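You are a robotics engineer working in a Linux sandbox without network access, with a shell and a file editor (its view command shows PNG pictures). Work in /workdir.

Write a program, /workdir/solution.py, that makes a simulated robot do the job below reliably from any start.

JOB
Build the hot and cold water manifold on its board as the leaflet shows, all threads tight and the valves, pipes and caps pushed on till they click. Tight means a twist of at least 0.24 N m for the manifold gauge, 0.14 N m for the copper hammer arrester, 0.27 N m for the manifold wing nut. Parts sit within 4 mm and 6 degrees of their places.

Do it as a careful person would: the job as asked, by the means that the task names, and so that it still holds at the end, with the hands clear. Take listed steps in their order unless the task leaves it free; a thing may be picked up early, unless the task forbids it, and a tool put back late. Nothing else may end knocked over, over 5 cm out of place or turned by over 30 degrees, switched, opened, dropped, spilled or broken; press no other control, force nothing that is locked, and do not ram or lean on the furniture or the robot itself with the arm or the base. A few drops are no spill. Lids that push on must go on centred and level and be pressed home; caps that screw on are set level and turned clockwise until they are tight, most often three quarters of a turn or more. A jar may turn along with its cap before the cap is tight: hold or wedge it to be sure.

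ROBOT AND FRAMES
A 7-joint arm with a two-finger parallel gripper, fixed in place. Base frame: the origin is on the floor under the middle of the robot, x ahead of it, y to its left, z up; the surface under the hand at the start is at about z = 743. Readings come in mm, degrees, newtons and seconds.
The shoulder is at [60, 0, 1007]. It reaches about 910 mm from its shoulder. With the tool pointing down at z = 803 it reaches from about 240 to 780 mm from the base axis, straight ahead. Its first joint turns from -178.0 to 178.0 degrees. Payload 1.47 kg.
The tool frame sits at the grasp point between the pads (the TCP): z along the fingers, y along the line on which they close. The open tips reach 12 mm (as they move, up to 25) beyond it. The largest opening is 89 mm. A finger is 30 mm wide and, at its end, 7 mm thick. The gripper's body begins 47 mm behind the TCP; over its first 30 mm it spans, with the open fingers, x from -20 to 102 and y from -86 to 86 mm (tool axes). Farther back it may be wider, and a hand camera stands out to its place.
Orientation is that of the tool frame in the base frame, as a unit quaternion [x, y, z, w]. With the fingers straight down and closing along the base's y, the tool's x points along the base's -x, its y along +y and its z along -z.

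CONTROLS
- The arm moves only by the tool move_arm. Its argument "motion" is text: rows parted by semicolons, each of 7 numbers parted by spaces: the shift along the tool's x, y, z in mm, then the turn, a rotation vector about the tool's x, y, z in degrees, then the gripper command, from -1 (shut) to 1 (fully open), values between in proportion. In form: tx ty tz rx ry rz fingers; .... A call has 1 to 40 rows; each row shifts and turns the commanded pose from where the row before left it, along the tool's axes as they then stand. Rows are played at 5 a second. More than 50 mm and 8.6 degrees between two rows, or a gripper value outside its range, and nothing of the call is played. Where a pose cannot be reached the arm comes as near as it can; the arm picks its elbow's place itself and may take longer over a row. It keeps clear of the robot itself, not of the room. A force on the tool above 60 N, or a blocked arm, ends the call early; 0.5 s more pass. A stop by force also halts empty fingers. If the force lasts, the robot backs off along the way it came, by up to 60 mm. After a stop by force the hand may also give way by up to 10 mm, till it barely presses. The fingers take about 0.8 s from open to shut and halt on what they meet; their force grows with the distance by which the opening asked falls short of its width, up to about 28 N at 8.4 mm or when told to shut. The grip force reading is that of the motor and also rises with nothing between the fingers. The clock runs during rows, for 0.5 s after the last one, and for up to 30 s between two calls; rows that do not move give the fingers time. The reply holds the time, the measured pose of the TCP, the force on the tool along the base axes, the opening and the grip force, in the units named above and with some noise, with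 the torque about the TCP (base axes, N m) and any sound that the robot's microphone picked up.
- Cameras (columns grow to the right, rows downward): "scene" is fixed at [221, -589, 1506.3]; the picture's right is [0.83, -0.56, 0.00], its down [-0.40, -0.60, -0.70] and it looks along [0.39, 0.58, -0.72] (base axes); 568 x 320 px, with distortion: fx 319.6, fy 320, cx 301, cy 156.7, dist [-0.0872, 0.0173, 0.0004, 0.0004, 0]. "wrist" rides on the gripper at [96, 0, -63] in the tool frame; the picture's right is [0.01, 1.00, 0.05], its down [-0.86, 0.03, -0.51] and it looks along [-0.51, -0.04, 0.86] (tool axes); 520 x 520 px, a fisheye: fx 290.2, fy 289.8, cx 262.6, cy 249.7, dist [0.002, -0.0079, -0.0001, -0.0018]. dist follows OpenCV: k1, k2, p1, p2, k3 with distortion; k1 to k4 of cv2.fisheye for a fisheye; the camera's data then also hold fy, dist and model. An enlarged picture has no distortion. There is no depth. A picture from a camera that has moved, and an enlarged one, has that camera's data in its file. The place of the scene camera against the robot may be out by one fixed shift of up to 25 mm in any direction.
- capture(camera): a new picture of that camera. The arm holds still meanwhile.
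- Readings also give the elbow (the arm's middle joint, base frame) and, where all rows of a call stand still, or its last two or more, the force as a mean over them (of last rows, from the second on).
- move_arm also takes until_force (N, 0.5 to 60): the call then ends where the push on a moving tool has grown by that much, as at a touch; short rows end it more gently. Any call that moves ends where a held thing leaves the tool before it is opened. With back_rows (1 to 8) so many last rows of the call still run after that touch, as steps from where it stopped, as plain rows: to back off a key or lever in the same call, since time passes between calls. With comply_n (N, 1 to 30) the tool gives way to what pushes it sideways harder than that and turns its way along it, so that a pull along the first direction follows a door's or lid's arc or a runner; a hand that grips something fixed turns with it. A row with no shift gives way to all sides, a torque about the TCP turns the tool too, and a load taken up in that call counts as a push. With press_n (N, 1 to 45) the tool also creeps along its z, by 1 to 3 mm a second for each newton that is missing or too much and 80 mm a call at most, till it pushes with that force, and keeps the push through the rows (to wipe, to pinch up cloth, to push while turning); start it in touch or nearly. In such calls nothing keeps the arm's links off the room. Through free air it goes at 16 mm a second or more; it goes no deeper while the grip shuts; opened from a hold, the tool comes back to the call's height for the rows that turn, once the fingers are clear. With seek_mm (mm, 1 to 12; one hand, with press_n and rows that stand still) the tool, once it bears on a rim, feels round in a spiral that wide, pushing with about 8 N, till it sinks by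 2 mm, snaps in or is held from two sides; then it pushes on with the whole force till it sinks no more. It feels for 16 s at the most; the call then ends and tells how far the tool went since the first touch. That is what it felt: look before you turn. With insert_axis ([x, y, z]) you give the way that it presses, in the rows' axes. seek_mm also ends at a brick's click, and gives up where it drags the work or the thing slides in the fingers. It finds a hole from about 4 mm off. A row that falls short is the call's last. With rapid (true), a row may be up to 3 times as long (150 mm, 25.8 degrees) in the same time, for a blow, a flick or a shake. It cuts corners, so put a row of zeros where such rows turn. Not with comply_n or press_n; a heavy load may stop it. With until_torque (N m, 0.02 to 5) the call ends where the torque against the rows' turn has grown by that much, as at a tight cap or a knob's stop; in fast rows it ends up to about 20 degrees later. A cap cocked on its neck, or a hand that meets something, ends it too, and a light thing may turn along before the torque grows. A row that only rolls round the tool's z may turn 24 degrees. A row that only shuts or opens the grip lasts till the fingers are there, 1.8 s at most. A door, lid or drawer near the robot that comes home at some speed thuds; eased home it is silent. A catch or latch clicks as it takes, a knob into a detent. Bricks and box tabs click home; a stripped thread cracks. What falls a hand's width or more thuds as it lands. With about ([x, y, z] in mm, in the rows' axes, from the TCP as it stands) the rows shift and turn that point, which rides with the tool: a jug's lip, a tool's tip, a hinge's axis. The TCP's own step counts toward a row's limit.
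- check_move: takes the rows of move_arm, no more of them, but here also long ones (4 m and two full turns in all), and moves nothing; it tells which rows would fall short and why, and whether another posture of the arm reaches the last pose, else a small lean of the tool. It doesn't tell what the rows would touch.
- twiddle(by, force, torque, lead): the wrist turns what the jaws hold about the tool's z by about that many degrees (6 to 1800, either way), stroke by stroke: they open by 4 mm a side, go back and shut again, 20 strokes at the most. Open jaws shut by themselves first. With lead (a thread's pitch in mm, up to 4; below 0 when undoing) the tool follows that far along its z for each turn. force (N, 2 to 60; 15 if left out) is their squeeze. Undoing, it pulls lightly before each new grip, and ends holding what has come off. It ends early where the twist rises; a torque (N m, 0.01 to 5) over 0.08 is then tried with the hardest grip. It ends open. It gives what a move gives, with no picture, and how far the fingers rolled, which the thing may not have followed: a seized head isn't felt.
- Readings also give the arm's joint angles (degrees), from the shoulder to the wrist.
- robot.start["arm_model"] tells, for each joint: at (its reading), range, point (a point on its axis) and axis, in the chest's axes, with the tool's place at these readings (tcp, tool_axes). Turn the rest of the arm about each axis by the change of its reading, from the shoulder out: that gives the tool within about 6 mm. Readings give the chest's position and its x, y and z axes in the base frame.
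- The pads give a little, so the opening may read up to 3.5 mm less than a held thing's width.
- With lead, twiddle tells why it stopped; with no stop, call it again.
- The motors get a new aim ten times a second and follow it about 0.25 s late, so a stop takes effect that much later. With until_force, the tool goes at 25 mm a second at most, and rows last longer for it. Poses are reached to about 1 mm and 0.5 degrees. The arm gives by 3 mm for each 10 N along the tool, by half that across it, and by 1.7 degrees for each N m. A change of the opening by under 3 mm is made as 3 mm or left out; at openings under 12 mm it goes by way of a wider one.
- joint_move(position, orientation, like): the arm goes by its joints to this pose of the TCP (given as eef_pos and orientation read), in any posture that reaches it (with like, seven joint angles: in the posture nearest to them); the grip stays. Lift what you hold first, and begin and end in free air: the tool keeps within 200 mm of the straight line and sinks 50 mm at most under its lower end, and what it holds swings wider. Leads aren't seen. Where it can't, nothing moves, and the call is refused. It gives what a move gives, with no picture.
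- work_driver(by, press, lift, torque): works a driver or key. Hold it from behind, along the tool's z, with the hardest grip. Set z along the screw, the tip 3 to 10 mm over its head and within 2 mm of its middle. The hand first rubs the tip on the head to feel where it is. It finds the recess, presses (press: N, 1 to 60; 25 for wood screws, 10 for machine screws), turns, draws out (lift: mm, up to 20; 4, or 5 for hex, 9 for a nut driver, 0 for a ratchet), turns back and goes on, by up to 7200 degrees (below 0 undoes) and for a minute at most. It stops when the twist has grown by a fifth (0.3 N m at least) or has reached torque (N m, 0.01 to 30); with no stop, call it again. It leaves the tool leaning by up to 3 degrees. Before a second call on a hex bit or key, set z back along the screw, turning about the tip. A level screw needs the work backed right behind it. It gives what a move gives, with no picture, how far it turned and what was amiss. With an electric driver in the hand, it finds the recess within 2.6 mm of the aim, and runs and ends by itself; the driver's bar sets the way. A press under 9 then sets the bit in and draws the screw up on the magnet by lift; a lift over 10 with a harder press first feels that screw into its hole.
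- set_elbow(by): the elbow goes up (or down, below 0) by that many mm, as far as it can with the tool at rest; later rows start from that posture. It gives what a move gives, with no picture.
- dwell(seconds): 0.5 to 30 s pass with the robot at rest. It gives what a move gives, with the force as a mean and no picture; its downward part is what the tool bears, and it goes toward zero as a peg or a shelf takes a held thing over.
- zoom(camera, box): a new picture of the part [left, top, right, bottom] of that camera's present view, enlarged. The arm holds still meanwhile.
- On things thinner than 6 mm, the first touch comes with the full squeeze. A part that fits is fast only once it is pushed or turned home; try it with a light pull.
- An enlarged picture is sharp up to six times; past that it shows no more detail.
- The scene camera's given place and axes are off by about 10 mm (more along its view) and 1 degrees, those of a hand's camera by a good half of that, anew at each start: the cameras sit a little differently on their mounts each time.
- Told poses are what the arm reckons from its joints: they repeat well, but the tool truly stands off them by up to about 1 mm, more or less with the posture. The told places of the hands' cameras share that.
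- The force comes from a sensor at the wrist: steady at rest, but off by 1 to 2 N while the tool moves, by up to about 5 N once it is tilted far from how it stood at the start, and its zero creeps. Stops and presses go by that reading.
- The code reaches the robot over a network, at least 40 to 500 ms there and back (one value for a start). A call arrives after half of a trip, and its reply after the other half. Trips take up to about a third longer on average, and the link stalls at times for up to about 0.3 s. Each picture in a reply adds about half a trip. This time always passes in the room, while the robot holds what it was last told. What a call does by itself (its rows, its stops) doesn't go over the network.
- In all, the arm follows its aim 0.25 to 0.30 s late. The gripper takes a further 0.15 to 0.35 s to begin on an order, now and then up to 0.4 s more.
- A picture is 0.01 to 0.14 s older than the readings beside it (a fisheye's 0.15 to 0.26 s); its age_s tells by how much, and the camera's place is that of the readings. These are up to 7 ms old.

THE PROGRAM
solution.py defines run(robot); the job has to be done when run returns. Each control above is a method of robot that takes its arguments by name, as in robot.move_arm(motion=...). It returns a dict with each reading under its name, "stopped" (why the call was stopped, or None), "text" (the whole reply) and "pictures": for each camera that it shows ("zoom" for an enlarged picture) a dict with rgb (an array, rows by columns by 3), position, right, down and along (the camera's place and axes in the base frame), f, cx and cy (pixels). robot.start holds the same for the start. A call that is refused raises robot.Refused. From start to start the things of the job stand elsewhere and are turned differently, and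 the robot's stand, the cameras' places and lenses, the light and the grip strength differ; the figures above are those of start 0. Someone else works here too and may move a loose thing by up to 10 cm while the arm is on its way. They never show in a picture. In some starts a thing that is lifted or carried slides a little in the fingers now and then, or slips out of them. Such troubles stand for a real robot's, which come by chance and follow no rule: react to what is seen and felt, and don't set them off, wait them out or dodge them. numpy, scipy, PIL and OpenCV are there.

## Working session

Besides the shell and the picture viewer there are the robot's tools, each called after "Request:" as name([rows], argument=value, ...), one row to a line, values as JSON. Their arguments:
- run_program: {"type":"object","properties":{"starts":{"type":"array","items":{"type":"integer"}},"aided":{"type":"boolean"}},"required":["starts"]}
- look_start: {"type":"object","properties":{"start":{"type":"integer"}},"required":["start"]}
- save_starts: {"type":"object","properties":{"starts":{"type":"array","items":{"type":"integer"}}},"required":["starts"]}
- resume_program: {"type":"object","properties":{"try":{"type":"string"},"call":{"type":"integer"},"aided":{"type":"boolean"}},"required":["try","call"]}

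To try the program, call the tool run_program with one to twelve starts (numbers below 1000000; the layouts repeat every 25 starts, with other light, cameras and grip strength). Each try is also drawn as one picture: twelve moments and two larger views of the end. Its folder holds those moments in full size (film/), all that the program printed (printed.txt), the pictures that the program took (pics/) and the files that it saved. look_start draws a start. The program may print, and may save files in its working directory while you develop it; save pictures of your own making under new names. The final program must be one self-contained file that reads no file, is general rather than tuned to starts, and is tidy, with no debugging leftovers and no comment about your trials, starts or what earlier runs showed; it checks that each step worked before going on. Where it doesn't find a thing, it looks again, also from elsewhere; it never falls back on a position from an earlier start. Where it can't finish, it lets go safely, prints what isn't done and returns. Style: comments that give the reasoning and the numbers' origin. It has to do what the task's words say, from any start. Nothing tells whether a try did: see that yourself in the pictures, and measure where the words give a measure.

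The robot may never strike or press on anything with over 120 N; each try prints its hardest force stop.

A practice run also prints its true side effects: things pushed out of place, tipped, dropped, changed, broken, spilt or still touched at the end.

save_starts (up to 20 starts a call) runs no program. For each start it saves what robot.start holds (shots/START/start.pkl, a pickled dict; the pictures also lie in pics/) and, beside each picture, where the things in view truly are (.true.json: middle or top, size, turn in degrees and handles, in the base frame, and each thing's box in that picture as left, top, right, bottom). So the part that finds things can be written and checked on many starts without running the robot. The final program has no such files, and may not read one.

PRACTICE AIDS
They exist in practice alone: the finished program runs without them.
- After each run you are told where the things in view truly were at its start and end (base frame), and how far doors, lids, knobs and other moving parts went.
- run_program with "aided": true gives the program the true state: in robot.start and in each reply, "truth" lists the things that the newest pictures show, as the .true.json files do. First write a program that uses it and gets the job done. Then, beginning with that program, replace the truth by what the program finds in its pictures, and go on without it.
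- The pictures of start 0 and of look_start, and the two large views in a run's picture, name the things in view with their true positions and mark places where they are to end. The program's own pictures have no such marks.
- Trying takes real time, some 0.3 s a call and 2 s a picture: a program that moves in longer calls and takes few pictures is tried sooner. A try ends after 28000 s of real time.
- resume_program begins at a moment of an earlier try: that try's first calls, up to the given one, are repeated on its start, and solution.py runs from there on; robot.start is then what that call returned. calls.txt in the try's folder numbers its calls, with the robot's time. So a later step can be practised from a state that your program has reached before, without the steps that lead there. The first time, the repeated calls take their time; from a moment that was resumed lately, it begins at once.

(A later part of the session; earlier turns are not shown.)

```bash
cd /workdir && ls && wc -l src/*.py && cat dev.py t8.py build.py
```

```text
base.py
build.py
dev.py
ed.py
exp.py
hand0.py
lg.sh
m1.py
m2.py
m3.py
m4.py
m5.py
meas.py
mont.py
pics
runs
sh.py
shots
solution.py
src
src_016
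start0
t1.py
t2.py
t3.py
t4.py
t5.py
t6.py
t7.py
t8.py
t_cal.py
t_cal2.py
t_leaf.py
t_zoom.py
tmp
vis0.py
  194 src/a_head.py
  170 src/b_kit.py
  343 src/c_vision.py
  208 src/d_hand.py
  311 src/e_bench.py
  409 src/f_job.py
  103 src/z_dev.py
 1738 total
import pickle,time,glob,json,sys
from PIL import Image
exec(''.join(open(f).read() for f in sorted(glob.glob('/workdir/src/[a-y]_*.py'))))
def mount_of(L):
    ms=[Frame(l['rep']['eef_pos'],Rotation.from_quat(l['rep']['orientation']).as_matrix()).inverse()@camera_frame(l['pic']) for l in L if l['pic'].get('model')=='fisheye']
    return ms[0] if ms else Frame(L[0]['mount'][1],L[0]['mount'][0])
def mk(l,fix=np.zeros(6)):
    T=Frame(l['rep']['eef_pos'],Rotation.from_quat(l['rep']['orientation']).as_matrix())
    return View(l['pic'],T.inverse()@camera_frame(l['pic']),l['rep']['opening'],fix)
def draw(view,items,z=1):
    im=cv2.resize((255*(view.rgb/255.)**.8).astype(np.uint8),None,fx=z,fy=z,interpolation=cv2.INTER_CUBIC)
    for sh,fr in items:
        i=sh.outline(fr.inverse()(view.camera.p)); P=fr(sh.points[i]); P=P[view.shows(P)]
        for p in (view.project(P)+.5)*z-.5: cv2.circle(im,tuple((p*16).astype(int)),8,(0,255,0),-1,cv2.LINE_AA,4)
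    return im
def save(ims,out='/workdir/tmp/a.png',n=3,size=520):
    ims=[cv2.resize(m,(size,size),interpolation=cv2.INTER_AREA) for m in ims]; ims+= [ims[0]*0]*(-len(ims)%n)
    Image.fromarray(np.vstack([np.hstack(ims[k:k+n]) for k in range(0,len(ims),n)])).save(out)
np.set_printoptions(precision=2,suppress=True,linewidth=200)
def load(run):
    L=[]
    with open(f'/workdir/runs/{run}/pics.pkl','rb') as f:
        while True:
            try: L.append(pickle.load(f))
            except EOFError: return L
def view_of(l,fix=None):
    pic=dict(l['pic']); pic['rgb']=cv2.imdecode(pic['rgb'],1)
    v=View(pic,Frame(*l['mount']),l['opening'],l['fix'] if fix is None else fix); v.n=l['n']; v.who=l['who']; v.truth=l['truth']; return v
def states(run): return [json.loads(x) for x in open(f'/workdir/runs/{run}/states.txt')]
def bench_of(st,loose=True):
    b=Bench.__new__(Bench); F=lambda p,R:Frame(p,np.array(R))
    b.board,b.scale=F(*st['board']),st['scale']; b.table=b.board.p[2]-BOARD_THICK*b.scale; b.kinds=kit(b.scale)
    b.fitted={'board':Part(Kind('board',board_shape(b.scale)),b.board)}; b.held=None; b.bumps=np.zeros((0,3)); b.left=None
    b.loose=[Part(b.kinds[n],F(p,R)) for n,p,R in st['loose']]; b.fences=b.make_fences()
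    if not loose: b.loose=[]
    b.fitted.update({k:Part(b.kinds[n],F(p,R)) for k,(n,p,R) in st['fitted'].items()}); return b
"""offline first survey"""
exec(open('/workdir/dev.py').read())
for run in sys.argv[1:]:
    st=states(run)[0]; b=bench_of(st[2],False)
    views=[view_of(l) for l in load(run) if 'survey' in l['who'] and l['n']<=st[0]]
    S={}; rf=Part.refit
    def spy(s,*a,**k):
        S[s]=rf(s,*a,**k); return S[s]
    Part.refit=spy; t=time.time()
    b.search(views,b.board((-70,0,0)),(330,530),[b.standing_ways]); Part.refit=rf
    print(run,'%.0fs'%(time.time()-t),'missing',{k.name:b.missing(k) for k in b.kinds.values() if b.missing(k)})
    print('  ',' | '.join(k.name+' '+' '.join('%.2f%s'%(S[p],'' if p.frame.tilt<.1 else '(t%.0f)'%p.frame.tilt) for p in b.loose if p.kind is k)+' /%.2f'%max([S[p] for p in S if p.kind is k and p not in b.loose and (k.name=='rack' or not any(map(p.overlaps,b.parts)))],default=0) for k in b.kinds.values()))
    print('   rack',[b.board.inverse()(p.frame.p) for p in b.loose if p.kind.name=='rack'])
"""python3 build.py [final | resume RUN STEPNAME [count]]"""
import sys,glob,json
s=''.join(open(f).read() for f in sorted(glob.glob('/workdir/src/[a-y]_*.py')))
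if sys.argv[1:2]!=['final']:
    d=open('/workdir/src/z_dev.py').read()
    if sys.argv[1:2]==['resume']:
        n,_,st=[x for x in map(json.loads,open(f'/workdir/runs/{sys.argv[2]}/states.txt')) if x[1]==sys.argv[3]][0]
        if sys.argv[4:]: st['count']=int(sys.argv[4])
        own=sum(1 for l in open(f'/workdir/runs/{sys.argv[2]}/calls.txt') if l[0].isdigit())-int(open(f'/workdir/runs/{sys.argv[2]}/out.txt').readlines()[-1][1:].split()[0])
        d=d.replace('_RESUME = None','_RESUME = '+repr(st)); print('resume at call',n+own)
    import os
    if os.environ.get('CFG'): d+='\n_CFG.update(%s)\n'%os.environ['CFG']
    s+=d
open('/workdir/solution.py','w').write(s); compile(s,'solution.py','exec')
```

```bash
cd /workdir && cat src/a_head.py src/b_kit.py
```

```text
"""Builds the hot and cold water manifold on its board, in the leaflet's order.

Every part is a small solid model whose outlines are fitted to the wrist camera's pictures.
The board serves first as a target on which that camera is calibrated, and it gives the
height of the bench and the size of the kit. Each part is then looked at again just before it
is gripped, measured in the hand, and fitted by touch; depth, clicks, torque and a last look
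tell whether it is home. Units are mm, degrees, N and N m, in the base frame unless noted.
"""
import copy
from collections import namedtuple
from functools import cached_property
from itertools import product

import cv2
import numpy as np
from scipy.optimize import least_squares
from scipy.spatial import ConvexHull
from scipy.spatial.transform import Rotation

UP = np.array([0.0, 0.0, 1.0])
ANY, RED, BLUE, BRASS, COPPER, STEEL, WHITE, DARK, HOLE = range(9)


class Mishap(Exception):
    """A step went wrong in such a way that it can be tried anew."""


# ------------------------------------------------------------------------------- geometry

def turn(x=0.0, y=0.0, z=0.0):
    """The matrix of a rotation vector."""
    return Rotation.from_rotvec([x, y, z], degrees=True).as_matrix()


def turn_vector(matrix):
    return Rotation.from_matrix(matrix).as_rotvec(degrees=True)


def swing(a, b):
    """The rotation vector of the least turn that takes unit vector a to b."""
    axis = np.cross(a, b)
    return unit(axis) * np.degrees(np.arctan2(np.linalg.norm(axis), np.dot(a, b)))


def unit(v):
    return v / np.maximum(np.linalg.norm(v, axis=-1, keepdims=True), 1e-9)


def bearing(v):
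    return np.degrees(np.arctan2(v[1], v[0]))


def wrap(angle, period=360.0):
    return (angle + period / 2) % period - period / 2


class Frame:
    """A place p and axes R. Calling it takes points out of it; @ chains two frames."""

    def __init__(self, p=(0, 0, 0), R=None):
        self.p = np.array(p, float)
        self.R = np.eye(3) if R is None else R

    def __call__(self, points):
        return np.asarray(points, float) @ self.R.T + self.p

    def __matmul__(self, other):
        return Frame(self(other.p), self.R @ other.R)

    def inverse(self):
        back = np.linalg.inv(self.R)
        return Frame(-back @ self.p, back)

    def moved(self, shift, spin=(0, 0, 0)):
        """Shifted, and turned about its own origin, along the outer axes."""
        return Frame(self.p + shift, turn(*spin) @ self.R)

    @property
    def yaw(self):
        return bearing(self.R[:, 0])

    @property
    def tilt(self):
        return np.linalg.norm(swing(UP, self.R[:, 2]))


def lathe(*rings, at=(0, 0), sides=24, start=0):
    """Corners of a turned solid, given as (radius, height) rings."""
    angles = np.radians(start + np.arange(sides) * 360 / sides)
    return np.array([[at[0] + r * np.cos(a), at[1] + r * np.sin(a), z]
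                     for r, z in rings for a in angles])


def block(xs, ys, zs):
    return np.array([[x, y, z] for x in xs for y in ys for z in zs], float)


def span(half, middle=0.0):
    return middle - half, middle + half


def faces(corners):
    """The planes of a convex solid, as rows (outward normal, offset)."""
    return np.unique(ConvexHull(corners).equations.round(5), axis=0)


def hidden(points, eye, solids):
    """Which points are cut off from the eye by one of the convex solids."""
    result = np.zeros(len(points), bool)
    for planes in solids:
        height = points @ planes[:, :3].T + planes[:, 3]
        rate = (eye - points) @ planes[:, :3].T
        at = -height / np.where(abs(rate) < 1e-9, 1e-9, rate)
        result |= (np.where(rate < 0, at, 0).max(1, initial=0)
                   < np.where(rate >= 0, at, 1).min(1, initial=1))
    return result


def outside(points, solids):
    """How far each point lies outside the convex solids at least; below 0 is inside."""
    return np.min([(points @ s[:, :3].T + s[:, 3]).max(-1) for s in solids], 0)


class Shape:
    """Coloured convex solids and flat, level marks, sampled along edges and over the skin."""

    def __init__(self, solids, marks=(), step=1.5, scale=1.0):
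        solids = [(colour, corners * scale) for colour, corners in solids]
        self.solids = [faces(corners) for _, corners in solids]
        self.corners = np.vstack([corners for _, corners in solids])
        low, high = self.corners.min(0), self.corners.max(0)
        marks = [(colour, corners * scale, UP if corners[0, 2] > low[2] else -UP)
                 for colour, corners in marks]
        self.middle, self.height = (low + high) / 2, high[2]
        self.radius = np.linalg.norm(self.corners - self.middle, axis=1).max()
        edges, skin, colours = [], [], []
        dice = np.random.default_rng(0)

        def add_edge(a, b, left, right):
            count = max(1, round(np.linalg.norm(b - a) / step))
            edges.extend((a + (b - a) * (k + 0.5) / count, unit(b - a), left, right)
                         for k in range(count))

        for colour, corners in solids:
            hull = ConvexHull(corners)
            normals, triangles = hull.equations[:, :3], corners[hull.simplices]
            for f, others in enumerate(hull.neighbors):
                for k, g in enumerate(others):
                    if g > f and normals[f] @ normals[g] < 0.9999:
                        add_edge(*np.delete(triangles[f], k, 0), normals[f], normals[g])
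            sides = triangles[:, 1:] - triangles[:, :1]
            area = np.linalg.norm(np.cross(sides[:, 0], sides[:, 1]), axis=1) / 2
            for f in dice.choice(len(area), int(area.sum() / (2 * step) ** 2), p=area / area.sum()):
                skin.append((dice.dirichlet([1, 1, 1]) @ triangles[f], normals[f]))
                colours.append(colour)
        for colour, corners, normal in marks:
            inner = (corners[::3] + 2 * corners.mean(0)) / 3
            skin += [(point, normal) for point in inner]
            colours += [colour] * len(inner)
        skin, colours = np.array(skin), np.array(colours)
        for colour, corners, normal in marks:
            for a, b in zip(corners, np.roll(corners, 1, 0)):
                add_edge(a, b, normal, normal)
            over = faces(np.vstack([corners - UP, corners + UP]))
            colours[outside(skin[:, 0], [over]) < 0] = colour
        bare = outside(skin[:, 0] + 0.2 * skin[:, 1], self.solids) > 0
        self.skin, self.normals, self.colours = skin[bare, 0], skin[bare, 1], colours[bare]
        edges = np.array(edges)
        edges = edges[outside(edges[:, 0] + 0.1 * (edges[:, 2] + edges[:, 3]), self.solids) > 0]
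        self.points, self.tangents, self.left, self.right = edges.transpose(1, 0, 2)
        bend = (self.left * self.right).sum(1)
        self.crease = (bend < 0.9) | (bend > 0.9999)  # Not the facets that stand for a curve.

    def outline(self, eye, most=2000):
        """Indices of the edge points that show from the eye, as silhouette or as crease."""
        sight = eye - self.points
        a, b = (sight * self.left).sum(1) > 0, (sight * self.right).sum(1) > 0
        index = np.flatnonzero((a ^ b) | (self.crease & a & b))
        index = index[::1 + len(index) // most]
        lifted = self.points[index] + 0.1 * (self.left[index] + self.right[index])
        return index[~hidden(lifted, eye, self.solids)]

    def front(self, eye, up, most=300):
        """Indices of the skin points whose colour tells something from the eye.

        Steel mirrors the bench unless it faces up, and a hole is dark only if seen straight on.
        """
        facing = (unit(eye - self.skin) * self.normals).sum(1)
        telling = np.where(self.colours == STEEL, self.normals @ up > 0.5, self.colours != ANY)
        index = np.flatnonzero(telling & (facing > np.where(self.colours == HOLE, 0.85, 0.25)))
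        index = index[::1 + len(index) // most]
        return index[~hidden(self.skin[index] + 0.2 * self.normals[index], eye, self.solids)]


# -------------------------------------------------------------------------------- the kit
# Sizes are measured from close pictures of the parts. A whole kit is larger or smaller by a
# few percent, which the board tells. Heights count from a part's foot.

BOARD_THICK, TRAY_THICK = 18.4, 8.0
LABELS = np.array([[15.9, 0, 0], [-76.8, 0, 0]])  # HOT and COLD; x runs from cold to hot.
TRUNK_X, SADDLE_Y, SADDLE_FLOOR, STUD_TOP = 44.72, 111.62, 5.0, 57.4
PORT_X, PORT_TOP, STUBS_X, STUB_TOP = -61.77, 47.2, (5.02, 61.5), 53.3  # Along a trunk.
VALVE_TOP, PIPE_TOP = 54.2, 70.0


def stud(y=0.0):
    return STEEL, lathe((4, 4), (4, STUD_TOP - 1), (3, STUD_TOP), at=(0, y), sides=16)


def board_shape(scale=1.0):
    solids = [(ANY, block(span(89), span(164.1), (-BOARD_THICK, 0)))]
    marks = [(colour, block(span(7.8, at[0]), span(24.75), [0])[[0, 1, 3, 2]])
             for colour, at in zip((RED, BLUE), LABELS)]
    for end in (-1, 1):
        y = end * SADDLE_Y
        solids += [stud(y), (DARK, block(span(70.2), span(14.5, y), (0, 3.6)))]
        for x in span(TRUNK_X):
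            solids.append((DARK, block(span(11.6, x), (end * 139.2, end * 144.6), (0, 21.7))))
            solids += [(DARK, block(span(3.15, wall), span(13.6, y), (0, 21.4)))
                       for wall in span(18.95, x)]
        marks += [(ANY, lathe((3.07, 1.5), at=(x, end * 152.3), sides=12)) for x in span(77.3)]
    return Shape(solids, marks, 2.5, scale)


def trunk_shape(colour, scale):
    solids = [(colour, block(span(133), span(14.5), (0, 29.3)))]
    for x, r, top, metal in [(PORT_X, 6.1, PORT_TOP, BRASS)] + [(x, 7.8, STUB_TOP, COPPER)
                                                                for x in STUBS_X]:
        solids += [(metal, lathe((r, 34.4), (r, top - 0.95), (r - 0.95, top), at=(x, 0))),
                   (BRASS, lathe((12.7, 29.3), (12.7, 33.4), (11.7, 34.4), at=(x, 0), sides=6,
                                 start=30))]
    return Shape(solids, (), 3.0, scale)


def strap_shape(scale):
    solids = [(STEEL, block(span(11), span(67.4), (7.7, 15)))]
    solids += [(STEEL, block(span(11), span(2.9, y), (0, 8))) for y in span(64.5)]
    return Shape(solids, [(HOLE, lathe((4.24, 15), sides=36))], 2.5, scale)


def nut_shape(scale):
    solids = [(STEEL, lathe((8.9, 0), (8.9, 12.4)))]
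    solids += [(STEEL, block(span(5.85, x), span(2.4), (5.4, 21.4))) for x in span(14.35)]
    return Shape(solids, [(HOLE, lathe((4.23, z))) for z in (0, 12.4)], 1.2, scale)


def gauge_shape(scale):
    solids = [(DARK, lathe((24.82, 23.3), (24.82, 43.35), (23.82, 44.35), sides=48)),
              (BRASS, lathe((11.5, 0), (11.5, 23.3)))]
    return Shape(solids, [(WHITE, lathe((22.53, 44.35), sides=48)), (ANY, lathe((6.5, 0)))],
                 1.8, scale)


def arrester_shape(scale):
    return Shape([(COPPER, lathe((11.3, 25.4), (14.32, 28.4), (14.32, 82), (10, 88.9))),
                  (BRASS, lathe((12.5, 0), (12.5, 18.5)))], [(ANY, lathe((6.5, 0)))], 1.8, scale)


def valve_shape(colour, scale):
    solids = [(BRASS, lathe((13.6, 53.6), (13.1, VALVE_TOP))),
              (colour, lathe((13.7, 37.3), (13.7, 53.7))), (BRASS, lathe((13.3, 0), (13.3, 38))),
              (colour, block(span(5.2), (-22.3, -18), (12.6, 43.5)))]
    return Shape(solids, [(ANY, lathe((9.2, z))) for z in (0, VALVE_TOP)], 1.5, scale)


def pipe_shape(colour, scale):
    solids = [(colour, lathe((6.9, 0), (7.84, 1), (7.84, PIPE_TOP - 0.8), (7.04, PIPE_TOP))),
              (STEEL, lathe((10.5, 16), (10.5, 20)))]
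    return Shape(solids, [(HOLE, lathe((5.64, z))) for z in (0, PIPE_TOP)], 1.3, scale)


def cap_shape(scale):
    solids = [(BRASS, lathe((12.47, 5.8), (12.47, 21.4), (8.9, 24.5))),
              (DARK, lathe((12.4, 0), (12.4, 5.4)))]
    return Shape(solids, [(BRASS, lathe((12.2, 0))), (ANY, lathe((9.2, 0)))], 1.3, scale)


def rack_shape(scale):
    """The cups and pegs on the tray. They are looked for only so that the fingers avoid them."""
    ys = (np.arange(4) - 1.5) * 54.9
    solids = [(STEEL, lathe((13, 0), (13, 14.3), at=(0, y))) for y in ys]
    solids += [(ANY, lathe((5.9, 0), (5.9, 10), at=(-74.6, y), sides=16)) for y in ys]
    return Shape(solids, [(ANY, lathe((8.5, 14.3), at=(0, y))) for y in ys], 1.8, scale)


# count: how many the kit has. period: the turn after which it looks the same; 0 if its turn is
# of no account. tips: how high on it the fingertips end, enough to clear what stands beside its
# seat. grips: the tool's yaws against the part's own. falls: the turns about its x and y that
# lay it on its other faces.
Kind = namedtuple("Kind", "name shape count period tips grips falls", defaults=[1, 0, 0, (), ()])


def kit(scale):
    anyhow, over = range(0, 360, 15), [(90, 0), (180, 0)]
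    beside_handle = [side + off for side in (90, 270) for off in (-20, -10, 0, 10, 20)]
    kinds = [Kind("rack", rack_shape(scale)),
             Kind("strap", strap_shape(scale), 2, 180, 2.5, (90, 270), [(0, 90), (0, 180)]),
             Kind("wing nut", nut_shape(scale), 2, 180, 3.5, (0, 90, 180, 270), over + [(126, 0)]),
             Kind("gauge", gauge_shape(scale), 1, 0, 24.0, anyhow, over + [(60, 0)]),
             Kind("arrester", arrester_shape(scale), 1, 0, 52.0, anyhow, over),
             Kind("cap", cap_shape(scale), 4, 0, 2.5, anyhow, over)]
    for word, colour in (("red", RED), ("blue", BLUE)):
        trunk, valve = trunk_shape(colour, scale), valve_shape(colour, scale)
        kinds += [Kind(f"{word} trunk", trunk, 1, 360, 6.0, (0, 180), [(90, 0), (-90, 0)]),
                  Kind(f"{word} valve", valve, 2, 360, 32.0, beside_handle, [(0, 90), (0, 180)]),
                  Kind(f"{word} pipe", pipe_shape(colour, scale), 2, 0, 36.0, anyhow, over)]
    return {kind.name: kind._replace(tips=kind.tips * scale) for kind in kinds}


# base: the step whose part carries this one. seat, yaw: where on that its foot belongs.
# travel: how far above the seat it first meets the base. slack: how far above the seat it may
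# come to rest once it has entered. joint: how it is made fast. torque: the twist asked for.
Step = namedtuple("Step", "name kind base seat yaw travel slack joint torque", defaults=[0])


def leaflet():
    """The leaflet's steps. Red goes by the HOT label, the threaded ports point to the left,
    and the valves' handles to the front. The low gauge precedes the tall arrester, which the
    leaflet shows in the same panel, so that the hand has room to turn it."""
    lines = (("hot", "red", TRUNK_X), ("cold", "blue", -TRUNK_X))
    ends = (("left", SADDLE_Y), ("right", -SADDLE_Y))
    outlets = [(line, colour, number, x) for line, colour, _ in lines
               for number, x in enumerate(STUBS_X, 1)]
    steps = [Step(f"{line} trunk", f"{colour} trunk", "board", (x, 0, SADDLE_FLOOR), -90,
                  16.7, 2.5, "lay") for line, colour, x in lines]
    steps += [Step(f"{end} strap", "strap", "board", (0, y, 28.3), 90, 21.4, 2.5, "lay")
              for end, y in ends]
    steps += [Step(f"{end} wing nut", "wing nut", "board", (0, y, 42.8), 0, 14.6, 11, "screw", 0.27)
              for end, y in ends]
    steps += [Step(name, name, base, (PORT_X, 0, PORT_TOP - 12), 0, 12, 8.5, "screw", torque)
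              for name, base, torque in (("gauge", "cold trunk", 0.24),
                                         ("arrester", "hot trunk", 0.14))]
    steps += [Step(f"{line} valve {n}", f"{colour} valve", f"{line} trunk",
                   (x, 0, STUB_TOP - 18), 0, 18, 14, "push") for line, colour, n, x in outlets]
    steps += [Step(f"{line} pipe {n}", f"{colour} pipe", f"{line} valve {n}",
                   (0, 0, VALVE_TOP - 18), 0, 18, 14, "push") for line, colour, n, _ in outlets]
    steps += [Step(f"{line} cap {n}", "cap", f"{line} pipe {n}",
                   (0, 0, PIPE_TOP - 16.7), 0, 16.7, 13, "push") for line, _, n, _ in outlets]
    return steps


def hand_solids(opening):
    """Body, camera, wrist and fingers of the hand, in the tool frame."""
    across = span(max(60, opening / 2 + 42))
    return [block((-24, 45), across, (-77, -47)), block(span(45), across, (-160, -77)),
            block((45, 118), span(22), (-120, -45)), lathe((62, -300), (62, -160), sides=12),
            *finger_solids(opening)]


def finger_solids(opening):
    gap, tip, solids = opening / 2, fingertip(opening), []
    for side in ([1, 1, 1], [1, -1, 1]):
        knuckle = np.vstack([block(span(19), (gap + 2, gap + 21), [tip - 38]),
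                             block(span(21), (gap + 2, gap + 43), [-47])])
        solids += [side * block(span(15), (gap, gap + 7.5), (tip - 17, tip)),
                   side * block(span(15), (gap, gap + 12.5), (tip - 43, tip - 16)), side * knuckle]
    return solids


def fingertip(opening):
    """How far the fingertips stand beyond the TCP. They swing on links of 55 mm."""
    return np.sqrt(55.0 ** 2 - (opening / 2 - 8.94) ** 2) - 30.0
```

```bash
cd /workdir && cat src/c_vision.py
```

```text
# --------------------------------------------------------------------------------- seeing

COARSE, FINE = (2.0, 1.5, 1.2, 1.0), (0.7, 0.5, 0.4, 0.3)  # Reaches of a fit's rounds.
RECOGNISED = 0.17  # True parts agree by 0.25 to 0.7, chance edges mostly by less than this.


def ramp(value, zero, one):
    return np.clip((value - zero) / (one - zero), 0, 1)


def sample(image, pixels):
    pixels = pixels.astype(np.float32)
    return cv2.remap(image, pixels[..., 0], pixels[..., 1], cv2.INTER_LINEAR,
                     borderMode=cv2.BORDER_REPLICATE)


def colour_votes(rgb):
    """How well each pixel fits each of the colours ANY to HOLE, from 0 to 1.

    The limits are wide, for the colour cast changes and metal mirrors both lamps and shade.
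    """
    r, g, b = np.moveaxis(rgb.astype(np.float32) + 8, -1, 0)
    most, least = np.maximum(np.maximum(r, g), b), np.minimum(np.minimum(r, g), b)
    strength, hue = 1 - least / most, (g - b) / np.maximum(r - b, 1)  # Hue 0 is red, 1 yellow.
    glint = ramp(np.minimum(r, g), 235, 255)
    warm = ramp(1 - b / r, 0.5, 0.68)
    grey, dark = ramp(strength, 0.36, 0.2), ramp(most, 95, 55)
    return np.array([np.ones_like(r), ramp(1 - g / r, 0.35, 0.55) * ramp(hue, 0.38, 0.23),
                     ramp(b / r, 0.95, 1.35), np.maximum(warm * ramp(hue, 0.2, 0.35), glint),
                     np.maximum(warm * ramp(hue, 0.08, 0.18) * ramp(hue, 0.75, 0.55), glint),
                     grey * ramp(most, 35, 65), grey * ramp(most, 110, 170), dark, dark])


def colour_score(votes, colours):
    """Joins the votes of skin points. Each colour counts alike, however small its patch."""
    groups = [colours == colour for colour in set(colours)]
    if not groups:
        return 0.0
    logs = [np.log(0.05 + 0.95 * votes[..., group].mean(-1)) for group in groups]
    return np.exp(np.average(logs, 0, [min(group.sum(), 10) for group in groups]))


class View:
    """One picture of the wrist camera, with the pose and the opening of the hand that took it."""

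    BINS, REACH = 8, 320  # Edge directions, and half the side of the plan made for searching.

    def __init__(self, picture, mount, opening, correction):
        self.rgb, self.opening = picture["rgb"], opening
        self.told = camera_frame(picture)
        self.tool = self.told @ mount.inverse()
        self.fingers = [faces(self.tool(s)) for s in finger_solids(opening)]
        self.focal = np.array([picture["f"], picture.get("fy", picture["f"])])
        self.bend = np.r_[picture["dist"][::-1], 1] if picture.get("model") == "fisheye" else None
        # Pixel middles are whole numbers here. The fisheye's picture lies a further quarter
        # of a pixel off, as measured against enlarged pictures of the same things.
        self.centre = np.r_[picture["cx"], picture["cy"]] - (0.5 if self.bend is None else 0.75)
        self.correct(correction)
        self.plans, self.in_colour = {}, True

    def correct(self, correction):
        self.camera = self.told @ Frame(correction[:3], turn(*correction[3:6]))

    def from_hand(self):
        """The same picture in the tool frame, for a held part. That is known for what it is,
        and mirrors the fingers, so its colours are not asked."""
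        view = copy.copy(self)
        view.camera, view.in_colour = self.tool.inverse() @ self.camera, False
        view.fingers = [faces(solid) for solid in finger_solids(self.opening)]
        return view

    def project(self, points):
        local = (np.asarray(points, float) - self.camera.p) @ self.camera.R
        off = np.maximum(np.hypot(local[..., :1], local[..., 1:2]), 1e-9)
        angle = np.minimum(np.arctan2(off, local[..., 2:]), 1.3)
        out = np.tan(angle) if self.bend is None else angle * np.polyval(self.bend, angle ** 2)
        return self.centre + self.focal * local[..., :2] * out / off

    def level(self, height):
        """The pixels of a level grid of 1 mm under the camera."""
        cells = np.arange(-self.REACH, self.REACH)
        x, y = np.meshgrid(self.camera.p[0] + cells, self.camera.p[1] + cells, indexing="ij")
        return self.project(np.stack([x, y, np.full_like(x, height)], -1))

    def framed(self, pixels):
        """Whether pixels lie well inside the picture, and inside a fisheye's round image."""
        inside = ((pixels > 6) & (pixels < np.array(self.rgb.shape[1::-1]) - 7)).all(-1)
        return inside & (np.linalg.norm((pixels - self.centre) / self.focal, axis=-1) < 1.0)

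    def shows(self, points, blockers=()):
        points = np.atleast_2d(points)
        return (self.framed(self.project(points))
                & ~hidden(points, self.camera.p, [*self.fingers, *blockers]))

    def pixels_per_mm(self, point):
        return self.focal[0] / np.linalg.norm(point - self.camera.p)

    @cached_property
    def tone(self):
        """Log brightness, in which an edge is as strong in the shade as in the light."""
        return cv2.GaussianBlur(np.log(self.rgb.astype(np.float32) + 20), (0, 0),
                                1.0 if self.bend is None else 0.6)

    def edges(self, shape, frame, reach, blockers=()):
        """Looks across the model's outline for the nearest clear edge, within about reach mm.

        Gives the model's points, the pixels found, the outline's normals, and weights 0 to 1.
        """
        index = shape.outline(frame.inverse()(self.camera.p))
        index = index[self.shows(frame(shape.points[index]), blockers)]
        points = shape.points[index]
        pixels = self.project(frame(points))
        if not len(index):
            return points, pixels, pixels, np.zeros(0)
        along = unit(self.project(frame(points + 0.01 * shape.tangents[index])) - pixels)
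        across = along[:, ::-1] * [1, -1]
        width = max(reach * self.pixels_per_mm(frame(points.mean(0))), 1.0)
        steps = np.arange(-int(2 * width) - 2, int(2 * width) + 3)
        line = pixels[:, None] + steps[:, None] * across[:, None]
        before, here, after = (sample(self.tone, line + k * along[:, None]) for k in (-1.5, 0, 1.5))
        profile = (before + here + after) / 3
        slope = np.linalg.norm(profile[:, 2:] - profile[:, :-2], axis=2) / 2
        left, peak, right = slope[:, :-2], slope[:, 1:-1], slope[:, 2:]
        offset = steps[2:-2] + np.clip(
            (left - right) / np.minimum(2 * (left + right) - 4 * peak, -1e-9), -0.5, 0.5)
        # An edge that runs another way than the outline changes along it too, and is discounted.
        clear = np.maximum(peak - np.linalg.norm(after - before, axis=2)[:, 2:-2] / 2.5 - 0.01, 0)
        merit = ((peak > left) & (peak >= right)) * clear / (clear + 0.05)
        merit = merit * np.exp(-0.5 * (offset / width) ** 2)
        best = np.arange(len(index)), merit.argmax(1)
        return points, pixels + offset[best][:, None] * across, across, merit[best]

    def plan(self, height):
        """The picture laid on a level plane at 1 mm a cell, as layers of edges and colours."""
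        if height not in self.plans:
            pixels = self.level(height)
            tone = sample(self.tone, pixels)
            dx, dy = np.gradient(tone, axis=(0, 1))
            slopes = np.array([np.linalg.norm(dy * float(np.cos(a)) - dx * float(np.sin(a)), axis=2)
                               for a in np.arange(self.BINS) * np.pi / self.BINS])
            clear = np.maximum(slopes - 1.5 * np.roll(slopes, self.BINS // 2, 0) - 0.015, 0)
            layers = [cv2.dilate(layer, np.ones((3, 3))) for layer in clear / (clear + 0.05)]
            layers = np.concatenate([layers, colour_votes(sample(self.rgb, pixels))])
            self.plans[height] = (255 * layers * self.framed(pixels)).astype(np.uint8)
        return self.plans[height]

    def rough_scores(self, shape, R, places, height):
        """A quick score of the model at many places that lie near each other."""
        eye = self.camera.p
        local_eye = (eye - places.mean(0)) @ R
        rim, skin = shape.outline(local_eye, 100), shape.front(local_eye, R[2], 35)
        points = np.vstack([shape.points[rim], shape.skin[skin]]) @ R.T - eye
        sight, along = points[:len(rim)] + places.mean(0), shape.tangents[rim] @ R.T
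        along = along - sight * along[:, 2:] / sight[:, 2:]
        layer = np.r_[np.round(bearing(along.T) * self.BINS / 180).astype(int) % self.BINS,
                      self.BINS + shape.colours[skin]]
        stretch = (height - eye[2]) / (points[:, 2] + places[:, 2:])
        x, y = (np.clip((points[:, k] + places[:, k:k + 1]) * stretch + self.REACH + 0.5,
                        0, 2 * self.REACH - 1).astype(int) for k in (0, 1))
        votes = self.plan(height)[layer, x, y] / 255
        return votes[:, :len(rim)].mean(1) * colour_score(votes[:, len(rim):], shape.colours[skin])


def camera_frame(picture):
    axes = np.array([picture["right"], picture["down"], picture["along"]]).T
    return Frame(picture["position"], Rotation.from_matrix(axes).as_matrix())


def adjust(shape, views, frame_in, spread, reaches, blockers=()):
    """Fits parameters x so that the model, put at frame_in(x, view), lies on the views' edges.

    They are expected within spread of 0. Each reach is one Gauss-Newton round, coarse to fine.
    """
    spread = np.maximum(np.array(spread, float), 1e-3)
    x = np.zeros(len(spread))
    for reach in reaches:
        normal, pull = np.diag(spread ** -2.0), x / spread ** 2
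        for view in views:
            frame = frame_in(x, view)
            points, found, across, weight = view.edges(shape, frame, reach, blockers)
            if weight.sum() < 3:
                continue
            misses = np.array([((view.project(frame_in(trial, view)(points)) - found)
                                * across).sum(1) for trial in [*(x + 1e-3 * np.eye(len(x))), x]])
            rates = (misses[:-1] - misses[-1]) / 1e-3
            # Neighbouring points err alike, so a view counts as 30 points, each good to
            # 0.15 mm of the model, half a pixel, and a share of the reach.
            error = 0.5 + view.pixels_per_mm(frame(points.mean(0))) * max(0.15, reach / 3)
            weight = weight * 30 / len(weight) / error ** 2
            normal += (rates * weight) @ rates.T
            pull += (rates * weight) @ misses[-1]
        x = x - np.linalg.solve(normal, pull)
    return x


def fit(shape, frame, views, spread, reaches, blockers=()):
    """The frame of a part that stands still, refined on the views."""
    x = adjust(shape, views, lambda x, _: frame.moved(x[:3], x[3:]), spread, reaches, blockers)
    return frame.moved(x[:3], x[3:])


def likeness(shape, frame, view, blockers=(), reach=0.7):
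    """How well outline and colours fit, from 0 to 1; None if the view shows too little."""
    skin = shape.front(frame.inverse()(view.camera.p), frame.R[2])
    shown = skin[view.shows(frame(shape.skin[skin]), blockers)]
    _, _, across, weight = view.edges(shape, frame, reach, blockers)
    if len(shown) < 0.2 * len(skin) or len(weight) < 15:
        return None
    # The worst direction counts for half, or the sides of a long part would hide wrong ends.
    facing = (across @ lathe((1, 0), sides=12)[:6, :2].T) ** 4
    outline = (weight.mean() + (weight @ facing / (facing.sum(0) + 1e-6)).min()) / 2
    if not view.in_colour or not len(shown):
        return outline / 2
    votes = colour_votes(sample(view.rgb, view.project(frame(shape.skin[shown]))[None])[0])
    colours = shape.colours[shown]
    return outline * colour_score(votes[colours, np.arange(len(shown))], colours)


def agreement(shape, frame, views, blockers=(), reach=0.7):
    """The mean likeness over the views that show the part, less if they are few."""
    scores = [likeness(shape, frame, view, blockers, reach) for view in views]
    scores = [score for score in scores if score is not None]
    return sum(scores) / (len(scores) + 0.15)


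def best_fit(shape, guesses, views, spread, blockers=(), tries=3):
    """Fits from the likeliest few guesses; gives the best agreement and its frame."""
    if len(guesses) > tries:
        guesses = sorted(guesses, key=lambda g: -agreement(shape, g, views, blockers, 1.8))[:tries]
    frames = [fit(shape, guess, views, spread, COARSE + FINE, blockers) for guess in guesses]
    return max(((agreement(shape, frame, views, blockers), frame) for frame in frames),
               key=lambda result: result[0])


def proposals(shape, turns, floors, views, area, count):
    """The likeliest frames of a model in the area (x0, x1, y0, y1), with one of the turns and
    on one of the floors. They are scored tile by tile, as its looks change little in a tile."""
    step, height, found = 1.5 if shape.radius < 50 else 2.0, floors[0] + 25, []
    for x, y in product(np.arange(*area[:2], 90), np.arange(*area[2:], 90)):
        tile = np.mgrid[x:x + 90:step, y:y + 90:step, 0:1].reshape(3, -1).T
        near, middles = nearest_views(views, tile.mean(0) + UP * height, 2), {}
        for R in turns if near else ():
            rise = round(((shape.middle - shape.corners) @ R[2]).max())
            if rise not in middles:
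                cells = np.vstack([tile + UP * (floor + rise) for floor in floors])
                middles[rise] = cells[tinted(shape, cells, near)] if len(turns) > 1 else cells
            places = middles[rise] - R @ shape.middle
            if len(places):
                scores = np.mean([view.rough_scores(shape, R, places, height) for view in near], 0)
                found += [(scores[k], Frame(places[k], R)) for k in peaks(scores, places, 4, 10)]
    scores = np.array([score for score, _ in found])
    places = np.array([[*frame(shape.middle), *(15 * frame.R[:, 2])] for _, frame in found])
    return [found[k][1] for k in peaks(scores, places, count, 8)]


def tinted(shape, middles, views):
    """Where the views have some of the model's main colours; this spares scoring the rest."""
    main = [colour for colour in range(RED, HOLE) if (shape.colours == colour).mean() > 0.15]
    ring = lathe((np.clip(shape.radius / 8, 6, 17), 0), sides=3)
    votes = np.array([[colour_votes(sample(view.rgb, view.project(chunk + ring[:, None])))[main]
                       for chunk in np.split(middles, 45)] for view in views])
    return votes.max(2).mean((0, 2)).ravel() > 0.25


def peaks(scores, places, count, apart):
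    """Indices of the best scores, down to 0.1, whose places lie that far apart."""
    scores, best = scores.copy(), []
    while len(best) < count and scores.max(initial=0) > 0.1:
        best.append(scores.argmax())
        scores[np.linalg.norm(places - places[best[-1]], axis=1) < apart] = 0
    return best


def nearest_views(views, point, count):
    """The nearest few of the views that show the point and its surroundings."""
    around = point + lathe((30, 0), sides=4)
    return sorted((view for view in views if view.shows(around).all()
                   and abs(point - view.camera.p)[:2].max() < view.REACH - 90),
                  key=lambda view: np.linalg.norm(view.camera.p - point))[:count]


def find_labels(view, height):
    """The middles of the HOT and COLD labels if the board is at that height, or None.

    The board is where a redder and a bluer patch than their surroundings lie between two dark
    bars, the saddles. Contrast is used since a lamp can bleach the labels themselves.
    """
    r, g, b = np.moveaxis(sample(view.tone, view.level(height)), -1, 0)
    red, blue = (cv2.blur(a, (5, 5)) - cv2.blur(a, (75, 45)) for a in (r - g, b - r))
    dark = cv2.blur(g, (75, 101)) - cv2.blur(g, (25, 101))
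    slack = np.ones((15, 15))
    cues = [(cv2.dilate(cv2.blur(patch, (41, 13)), slack), at)
            for patch, at in zip((red, blue), LABELS)]
    cues += [(cv2.dilate(dark, slack, iterations=2) / 3, (0, y, 0)) for y in span(SADDLE_Y)]
    yaws = np.arange(-30, 31, 5)
    scores = np.array([np.min([np.roll(cue, -(turn(z=yaw) @ at)[:2].astype(int), (0, 1))
                               for cue, at in cues], 0) for yaw in yaws])
    k, *middle = np.unravel_index(scores.argmax(), scores.shape)
    if scores.max() < 0.1:
        return None
    cells, labels = np.moveaxis(np.indices(red.shape), 0, -1), []
    for patch, at in zip((red, blue), LABELS):
        at = middle + (turn(z=yaws[k]) @ at)[:2]
        for _ in range(3):
            near = (abs(cells - at) < (17, 36)).all(-1)
            at = cells[near & (patch > 0.35 * patch[near].max())].mean(0)
        labels.append([*(view.camera.p[:2] + at - view.REACH), height])
    return np.array(labels)


def calibrate(wide, close, height):
    """The camera's correction, the board's frame and the kit's scale, from views of the board.

    The labels in the wide views give a start; the edges in the close ones make it exact.
    """
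    seen = [(view, find_labels(view, height)) for view in wide]
    seen = [(view, labels) for view, labels in seen if labels is not None]
    if len(seen) < 4:
        raise Mishap("the board's labels are not to be seen")
    hot, cold = np.median([labels for _, labels in seen], 0)
    seen = [(view, view.project(labels)) for view, labels in seen
            if abs(labels - (hot, cold)).max() < 35]
    guess = Frame(hot, turn(z=bearing(hot - cold))) @ Frame(-LABELS[0])
    # The camera's shift and turn, the board's shift and turn, and its size in percent.
    spread = np.array([6, 6, 6, 1, 1, 1, 20, 20, 20, 5, 5])

    def board_in(x, view):
        view.correct(x)
        return Frame(guess.p + x[6:9], turn(z=x[9]) @ guess.R * (1 + x[10] / 100))

    def misses(x):
        return np.concatenate([(view.project(board_in(x, view)(LABELS)) - pixels).ravel() / 0.5
                               for view, pixels in seen] + [x / spread])

    x, shape = least_squares(misses, np.zeros(11), loss="soft_l1").x, board_shape()
    for views, reaches in ((wide, (3, 3, 2, 2, 1.5, 1.5, 1, 1)), (close, (1, 0.8, 0.6) + (0.5,) * 5)):
        x = x + adjust(shape, views, lambda dx, view: board_in(x + dx, view), spread, reaches)
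    support = np.mean([view.edges(shape, board_in(x, view), 0.7)[3].mean() for view in close])
    if support < 0.3:
        raise Mishap("the board does not fit its pictures")
    return x[:6], guess.moved(x[6:9], UP * x[9]), 1 + x[10] / 100
```

```bash
cd /workdir && cat src/d_hand.py
```

```text
# -------------------------------------------------------------------------------- the arm
# A pose is [x, y, z, yaw, lean about x, lean about y]: the tool points down, is turned by the
# yaw and then leaned. At a yaw of 180 the camera is on the side away from the robot.

DOWN = np.diag([-1.0, 1.0, -1.0])
SHOULDER = np.array([60.0, 0.0, 1007.0])
FULLY_OPEN = 89.0
STILL = [0.0] * 6


def frame_of(pose):
    return Frame(pose[:3], turn(*pose[4:]) @ turn(z=pose[3]) @ DOWN)


def pose_of(frame, roll=0.0):
    """Of the yaws that give this frame, the one with the last joint nearest to roll."""
    lean = swing(-UP, frame.R[:, 2])
    near = easy_yaw(frame.p) - roll
    return np.r_[frame.p, near + wrap(bearing(turn(*-lean) @ -frame.R[:, 0]) - near), lean[:2]]


def easy_yaw(point):
    """The yaw at which the last joint is in the middle of its range of 175 to either side."""
    return 180 + bearing(point[:3] - SHOULDER)


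def outward(point):
    return unit((point[:3] - SHOULDER) * [1, 1, 0])


def shifted(pose, by=(0, 0, 0), yaw=0.0):
    return pose + np.r_[by, yaw, 0, 0]


def posture(pose):
    """The joint angles that reach the pose with the elbow straight up, and the wrist's distance.

    By the arm's model, upper arm and forearm are 297.7 and 351.2 long and cranked by 10.2 and
    12.8 degrees. The wrist lies 247 behind the TCP and 76 beside it, toward the elbow.
    """
    tool, forearm = frame_of(pose), unit(outward(pose) - 0.6 * UP)
    along, links = tool.R[:, 2], np.array([297.7, 351.2])
    for _ in range(5):
        beside = unit(forearm - along * (forearm @ along))
        wrist = tool.p - 247 * along - 76 * beside - SHOULDER
        reach, out = np.linalg.norm(wrist), unit(wrist * [1, 1, 0])
        cosines = np.r_[wrist[2], (reach ** 2 + links ** 2 - links[::-1] ** 2) / (2 * links)] / reach
        pitch, upper, lower = np.degrees(np.arccos(np.clip(cosines, -1, 1))) + (0, 10.2, 12.8)
        forearm = out * np.sin(np.radians(pitch + lower)) + UP * np.cos(np.radians(pitch + lower))
    bend, roll = swing(forearm, along), easy_yaw(pose) - pose[3]
    return np.array([bearing(out), pitch - upper, 0, upper + lower,
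                     swing(np.cross(UP, out), unit(bend)) @ forearm, np.linalg.norm(bend),
                     roll + wrap(swing(beside, tool.R[:, 0]) @ along - roll)]), reach


def in_reach(pose):
    """Whether no joint is near its end there, and neither elbow (at 649) nor wrist is straight."""
    angles, reach = posture(pose)
    return reach < 637 and angles[5] > 12 and (abs(angles[3:]) < (174, 150, 165, 168)).all()


def reachable(pose):
    """The pose with the tool leaned and turned as little as it takes to get there."""
    axis = np.r_[0, 0, 0, 0, np.cross(outward(pose), UP)[:2]]
    for lean in sorted(range(-45, 46), key=abs):
        near = pose + lean * axis
        roll = posture(near)[0][6]
        near[3] += roll - np.clip(roll, -167, 167)
        if in_reach(near):
            return near
    raise Mishap("a place is out of reach")


class Hand:
    """Moves the tool to poses. Rows are relative, so it keeps count of the commanded pose."""

    def __init__(self, robot):
        self.robot, self.width, self.heard = robot, FULLY_OPEN, ""
        self.read(robot.start)
        self.resync()
        self.lens = robot.start["pictures"]["wrist"]
        self.mounts = [self.frame.inverse() @ camera_frame(self.lens)]
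        self.correction = np.zeros(6)

    def read(self, reply):
        self.reply = reply
        self.frame = Frame(reply["eef_pos"], Rotation.from_quat(reply["orientation"]).as_matrix())
        self.pose = pose_of(self.frame, reply["joint angles"][6])
        self.opening, self.force = reply["opening"], np.array(reply["wrist_force"])
        self.twist = reply["ft_torque"][2]
        self.heard += " ".join(line for line in reply["text"].split("\n") if "heard" in line)

    def resync(self):
        self.aim, self.readings = self.pose.copy(), 0

    @property
    def mount(self):
        """The camera's told frame on the tool; a mean, as the tool's readings are rounded."""
        axes = Rotation.from_matrix([mount.R for mount in self.mounts]).mean()
        return Frame(np.median([mount.p for mount in self.mounts], 0), axes.as_matrix())

    @property
    def eye(self):
        """The camera's true place in the tool frame."""
        return self.mount(self.correction[:3])

    def settle(self, pose):
        """Goes by the joints to the plain posture at the pose. In rows the elbow drifts aside,
        which changes the arm's errors and its give, and at last runs a joint to its end."""
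        self.read(self.robot.joint_move(
            position=pose[:3].tolist(), like=posture(pose)[0].tolist(),
            orientation=Rotation.from_matrix(frame_of(pose).R).as_quat().tolist()))
        self.aim, self.readings = np.array(pose, float), 0
        self.check()
        self.wait(1)

    def check(self):
        if self.reply["stopped"] or "out of reach" in self.reply["text"]:
            self.resync()
            raise Mishap((self.reply["stopped"] or "the arm fell short").split(";")[0])

    def play(self, rows, **options):
        """Plays rows, and tells whether a force or torque asked for in the options ended them."""
        fingers = np.clip(2 * self.width / FULLY_OPEN - 1, -1, 1)
        for first in range(0, len(rows), 40):
            motion = "; ".join(" ".join(f"{value:.4f}" for value in [*row, fingers])
                               for row in rows[first:first + 40])
            self.read(self.robot.move_arm(motion=motion, **options))
            if "asked" in (self.reply["stopped"] or ""):
                return True
            self.check()
        return False

    def rows_to(self, pose, step, spin):
        change = pose - self.aim
        count = int(max(np.linalg.norm(change[:3]) / step, np.linalg.norm(change[3:]) / spin)) + 1
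        frames = [frame_of(between) for between in np.linspace(self.aim, pose, count + 1)]
        steps = [a.inverse() @ b for a, b in zip(frames, frames[1:])]
        self.aim = np.array(pose, float)
        return [[*s.p, *turn_vector(s.R)] for s in steps]

    def go(self, *poses, step=35.0, still=3):
        """Moves through free air, pausing at each pose so that no corner is cut."""
        rows = []
        for pose in poses:
            if abs(pose - self.aim).max() > 0.01 or pose is poses[-1]:
                self.readings *= abs(pose - self.aim).max() < 60
                rows += self.rows_to(pose, step, 8) + [STILL] * (still if pose is poses[-1] else 1)
        self.play(rows)
        # Each move ends some 0.3 mm off at random; the mean of a few tells the commanded pose.
        self.readings += 1
        self.aim += (self.pose - self.aim) / min(self.readings, 4)

    def feel(self, pose, force, step=4.0):
        """Moves until the push has grown by that much; tells whether it met something."""
        start = self.aim
        met = self.play(self.rows_to(pose, step, 4), until_force=force)
        if met:
            way = pose - start
            self.aim = start + way * ((self.pose - start)[:3] @ way[:3]) / (way[:3] @ way[:3])
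        return met

    def roll(self, angle, spin=23.0, still=0, **options):
        """Turns the upright tool on the spot, anticlockwise; tells whether torque ended that."""
        count = int(abs(angle) / spin) + 1
        met = self.play([[0, 0, 0, 0, 0, -angle / count]] * count + [STILL] * still, **options)
        self.aim[3] = self.pose[3] if met else self.aim[3] + angle
        return met

    def bear_down(self, pose, force, circle=0.0):
        """Pushes straight down at the pose with about that force, after going once round it.

        The joints are springs: for each newton of a push over the board the tool was measured to
        give 0.75 mm up, 0.3 mm outward and 0.09 degrees. It is aimed that much the other way.
        """
        out = outward(pose)
        pose = pose - force * np.r_[0.3 * out + 0.75 * UP, 0, 0.09 * np.cross(out, UP)[:2]]
        way = [shifted(pose, off) for off in lathe((circle, 0), sides=12 if circle else 1)]
        self.play([row for aim in way for row in self.rows_to(aim, 2.5, 4)] + [STILL] * 2)

    def wait(self, rows=2):
        self.play([STILL] * rows)

    def grip(self, width):
        self.width = width
        self.wait()

    def view(self, reply):
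        picture = next(iter(reply["pictures"].values()))
        self.mounts.append(self.frame.inverse() @ camera_frame(picture))
        return View(picture, self.mount, self.opening, self.correction)

    def picture(self):
        return self.view(self.robot.capture(camera="wrist"))

    def close_up(self, points):
        """An enlarged picture around the points; a plain one if they fill too much of it."""
        lens = View(self.lens, self.mount, self.opening, self.correction)
        pixels = lens.project((lens.tool @ self.frame.inverse())(points))
        low, high, size = pixels.min(0), pixels.max(0), len(lens.rgb)
        half = max((high - low).max() / 2, size / 12)  # Six times is the sharpest.
        middle = np.clip((low + high) / 2, half, size - half)
        if half > 0.26 * size or np.linalg.norm(abs(middle - lens.centre) + half) > 0.6 * size:
            return self.picture()
        box = [int(value) for value in (*(middle - half), *(middle + half))]
        return self.view(self.robot.zoom(camera="wrist", box=box))
```

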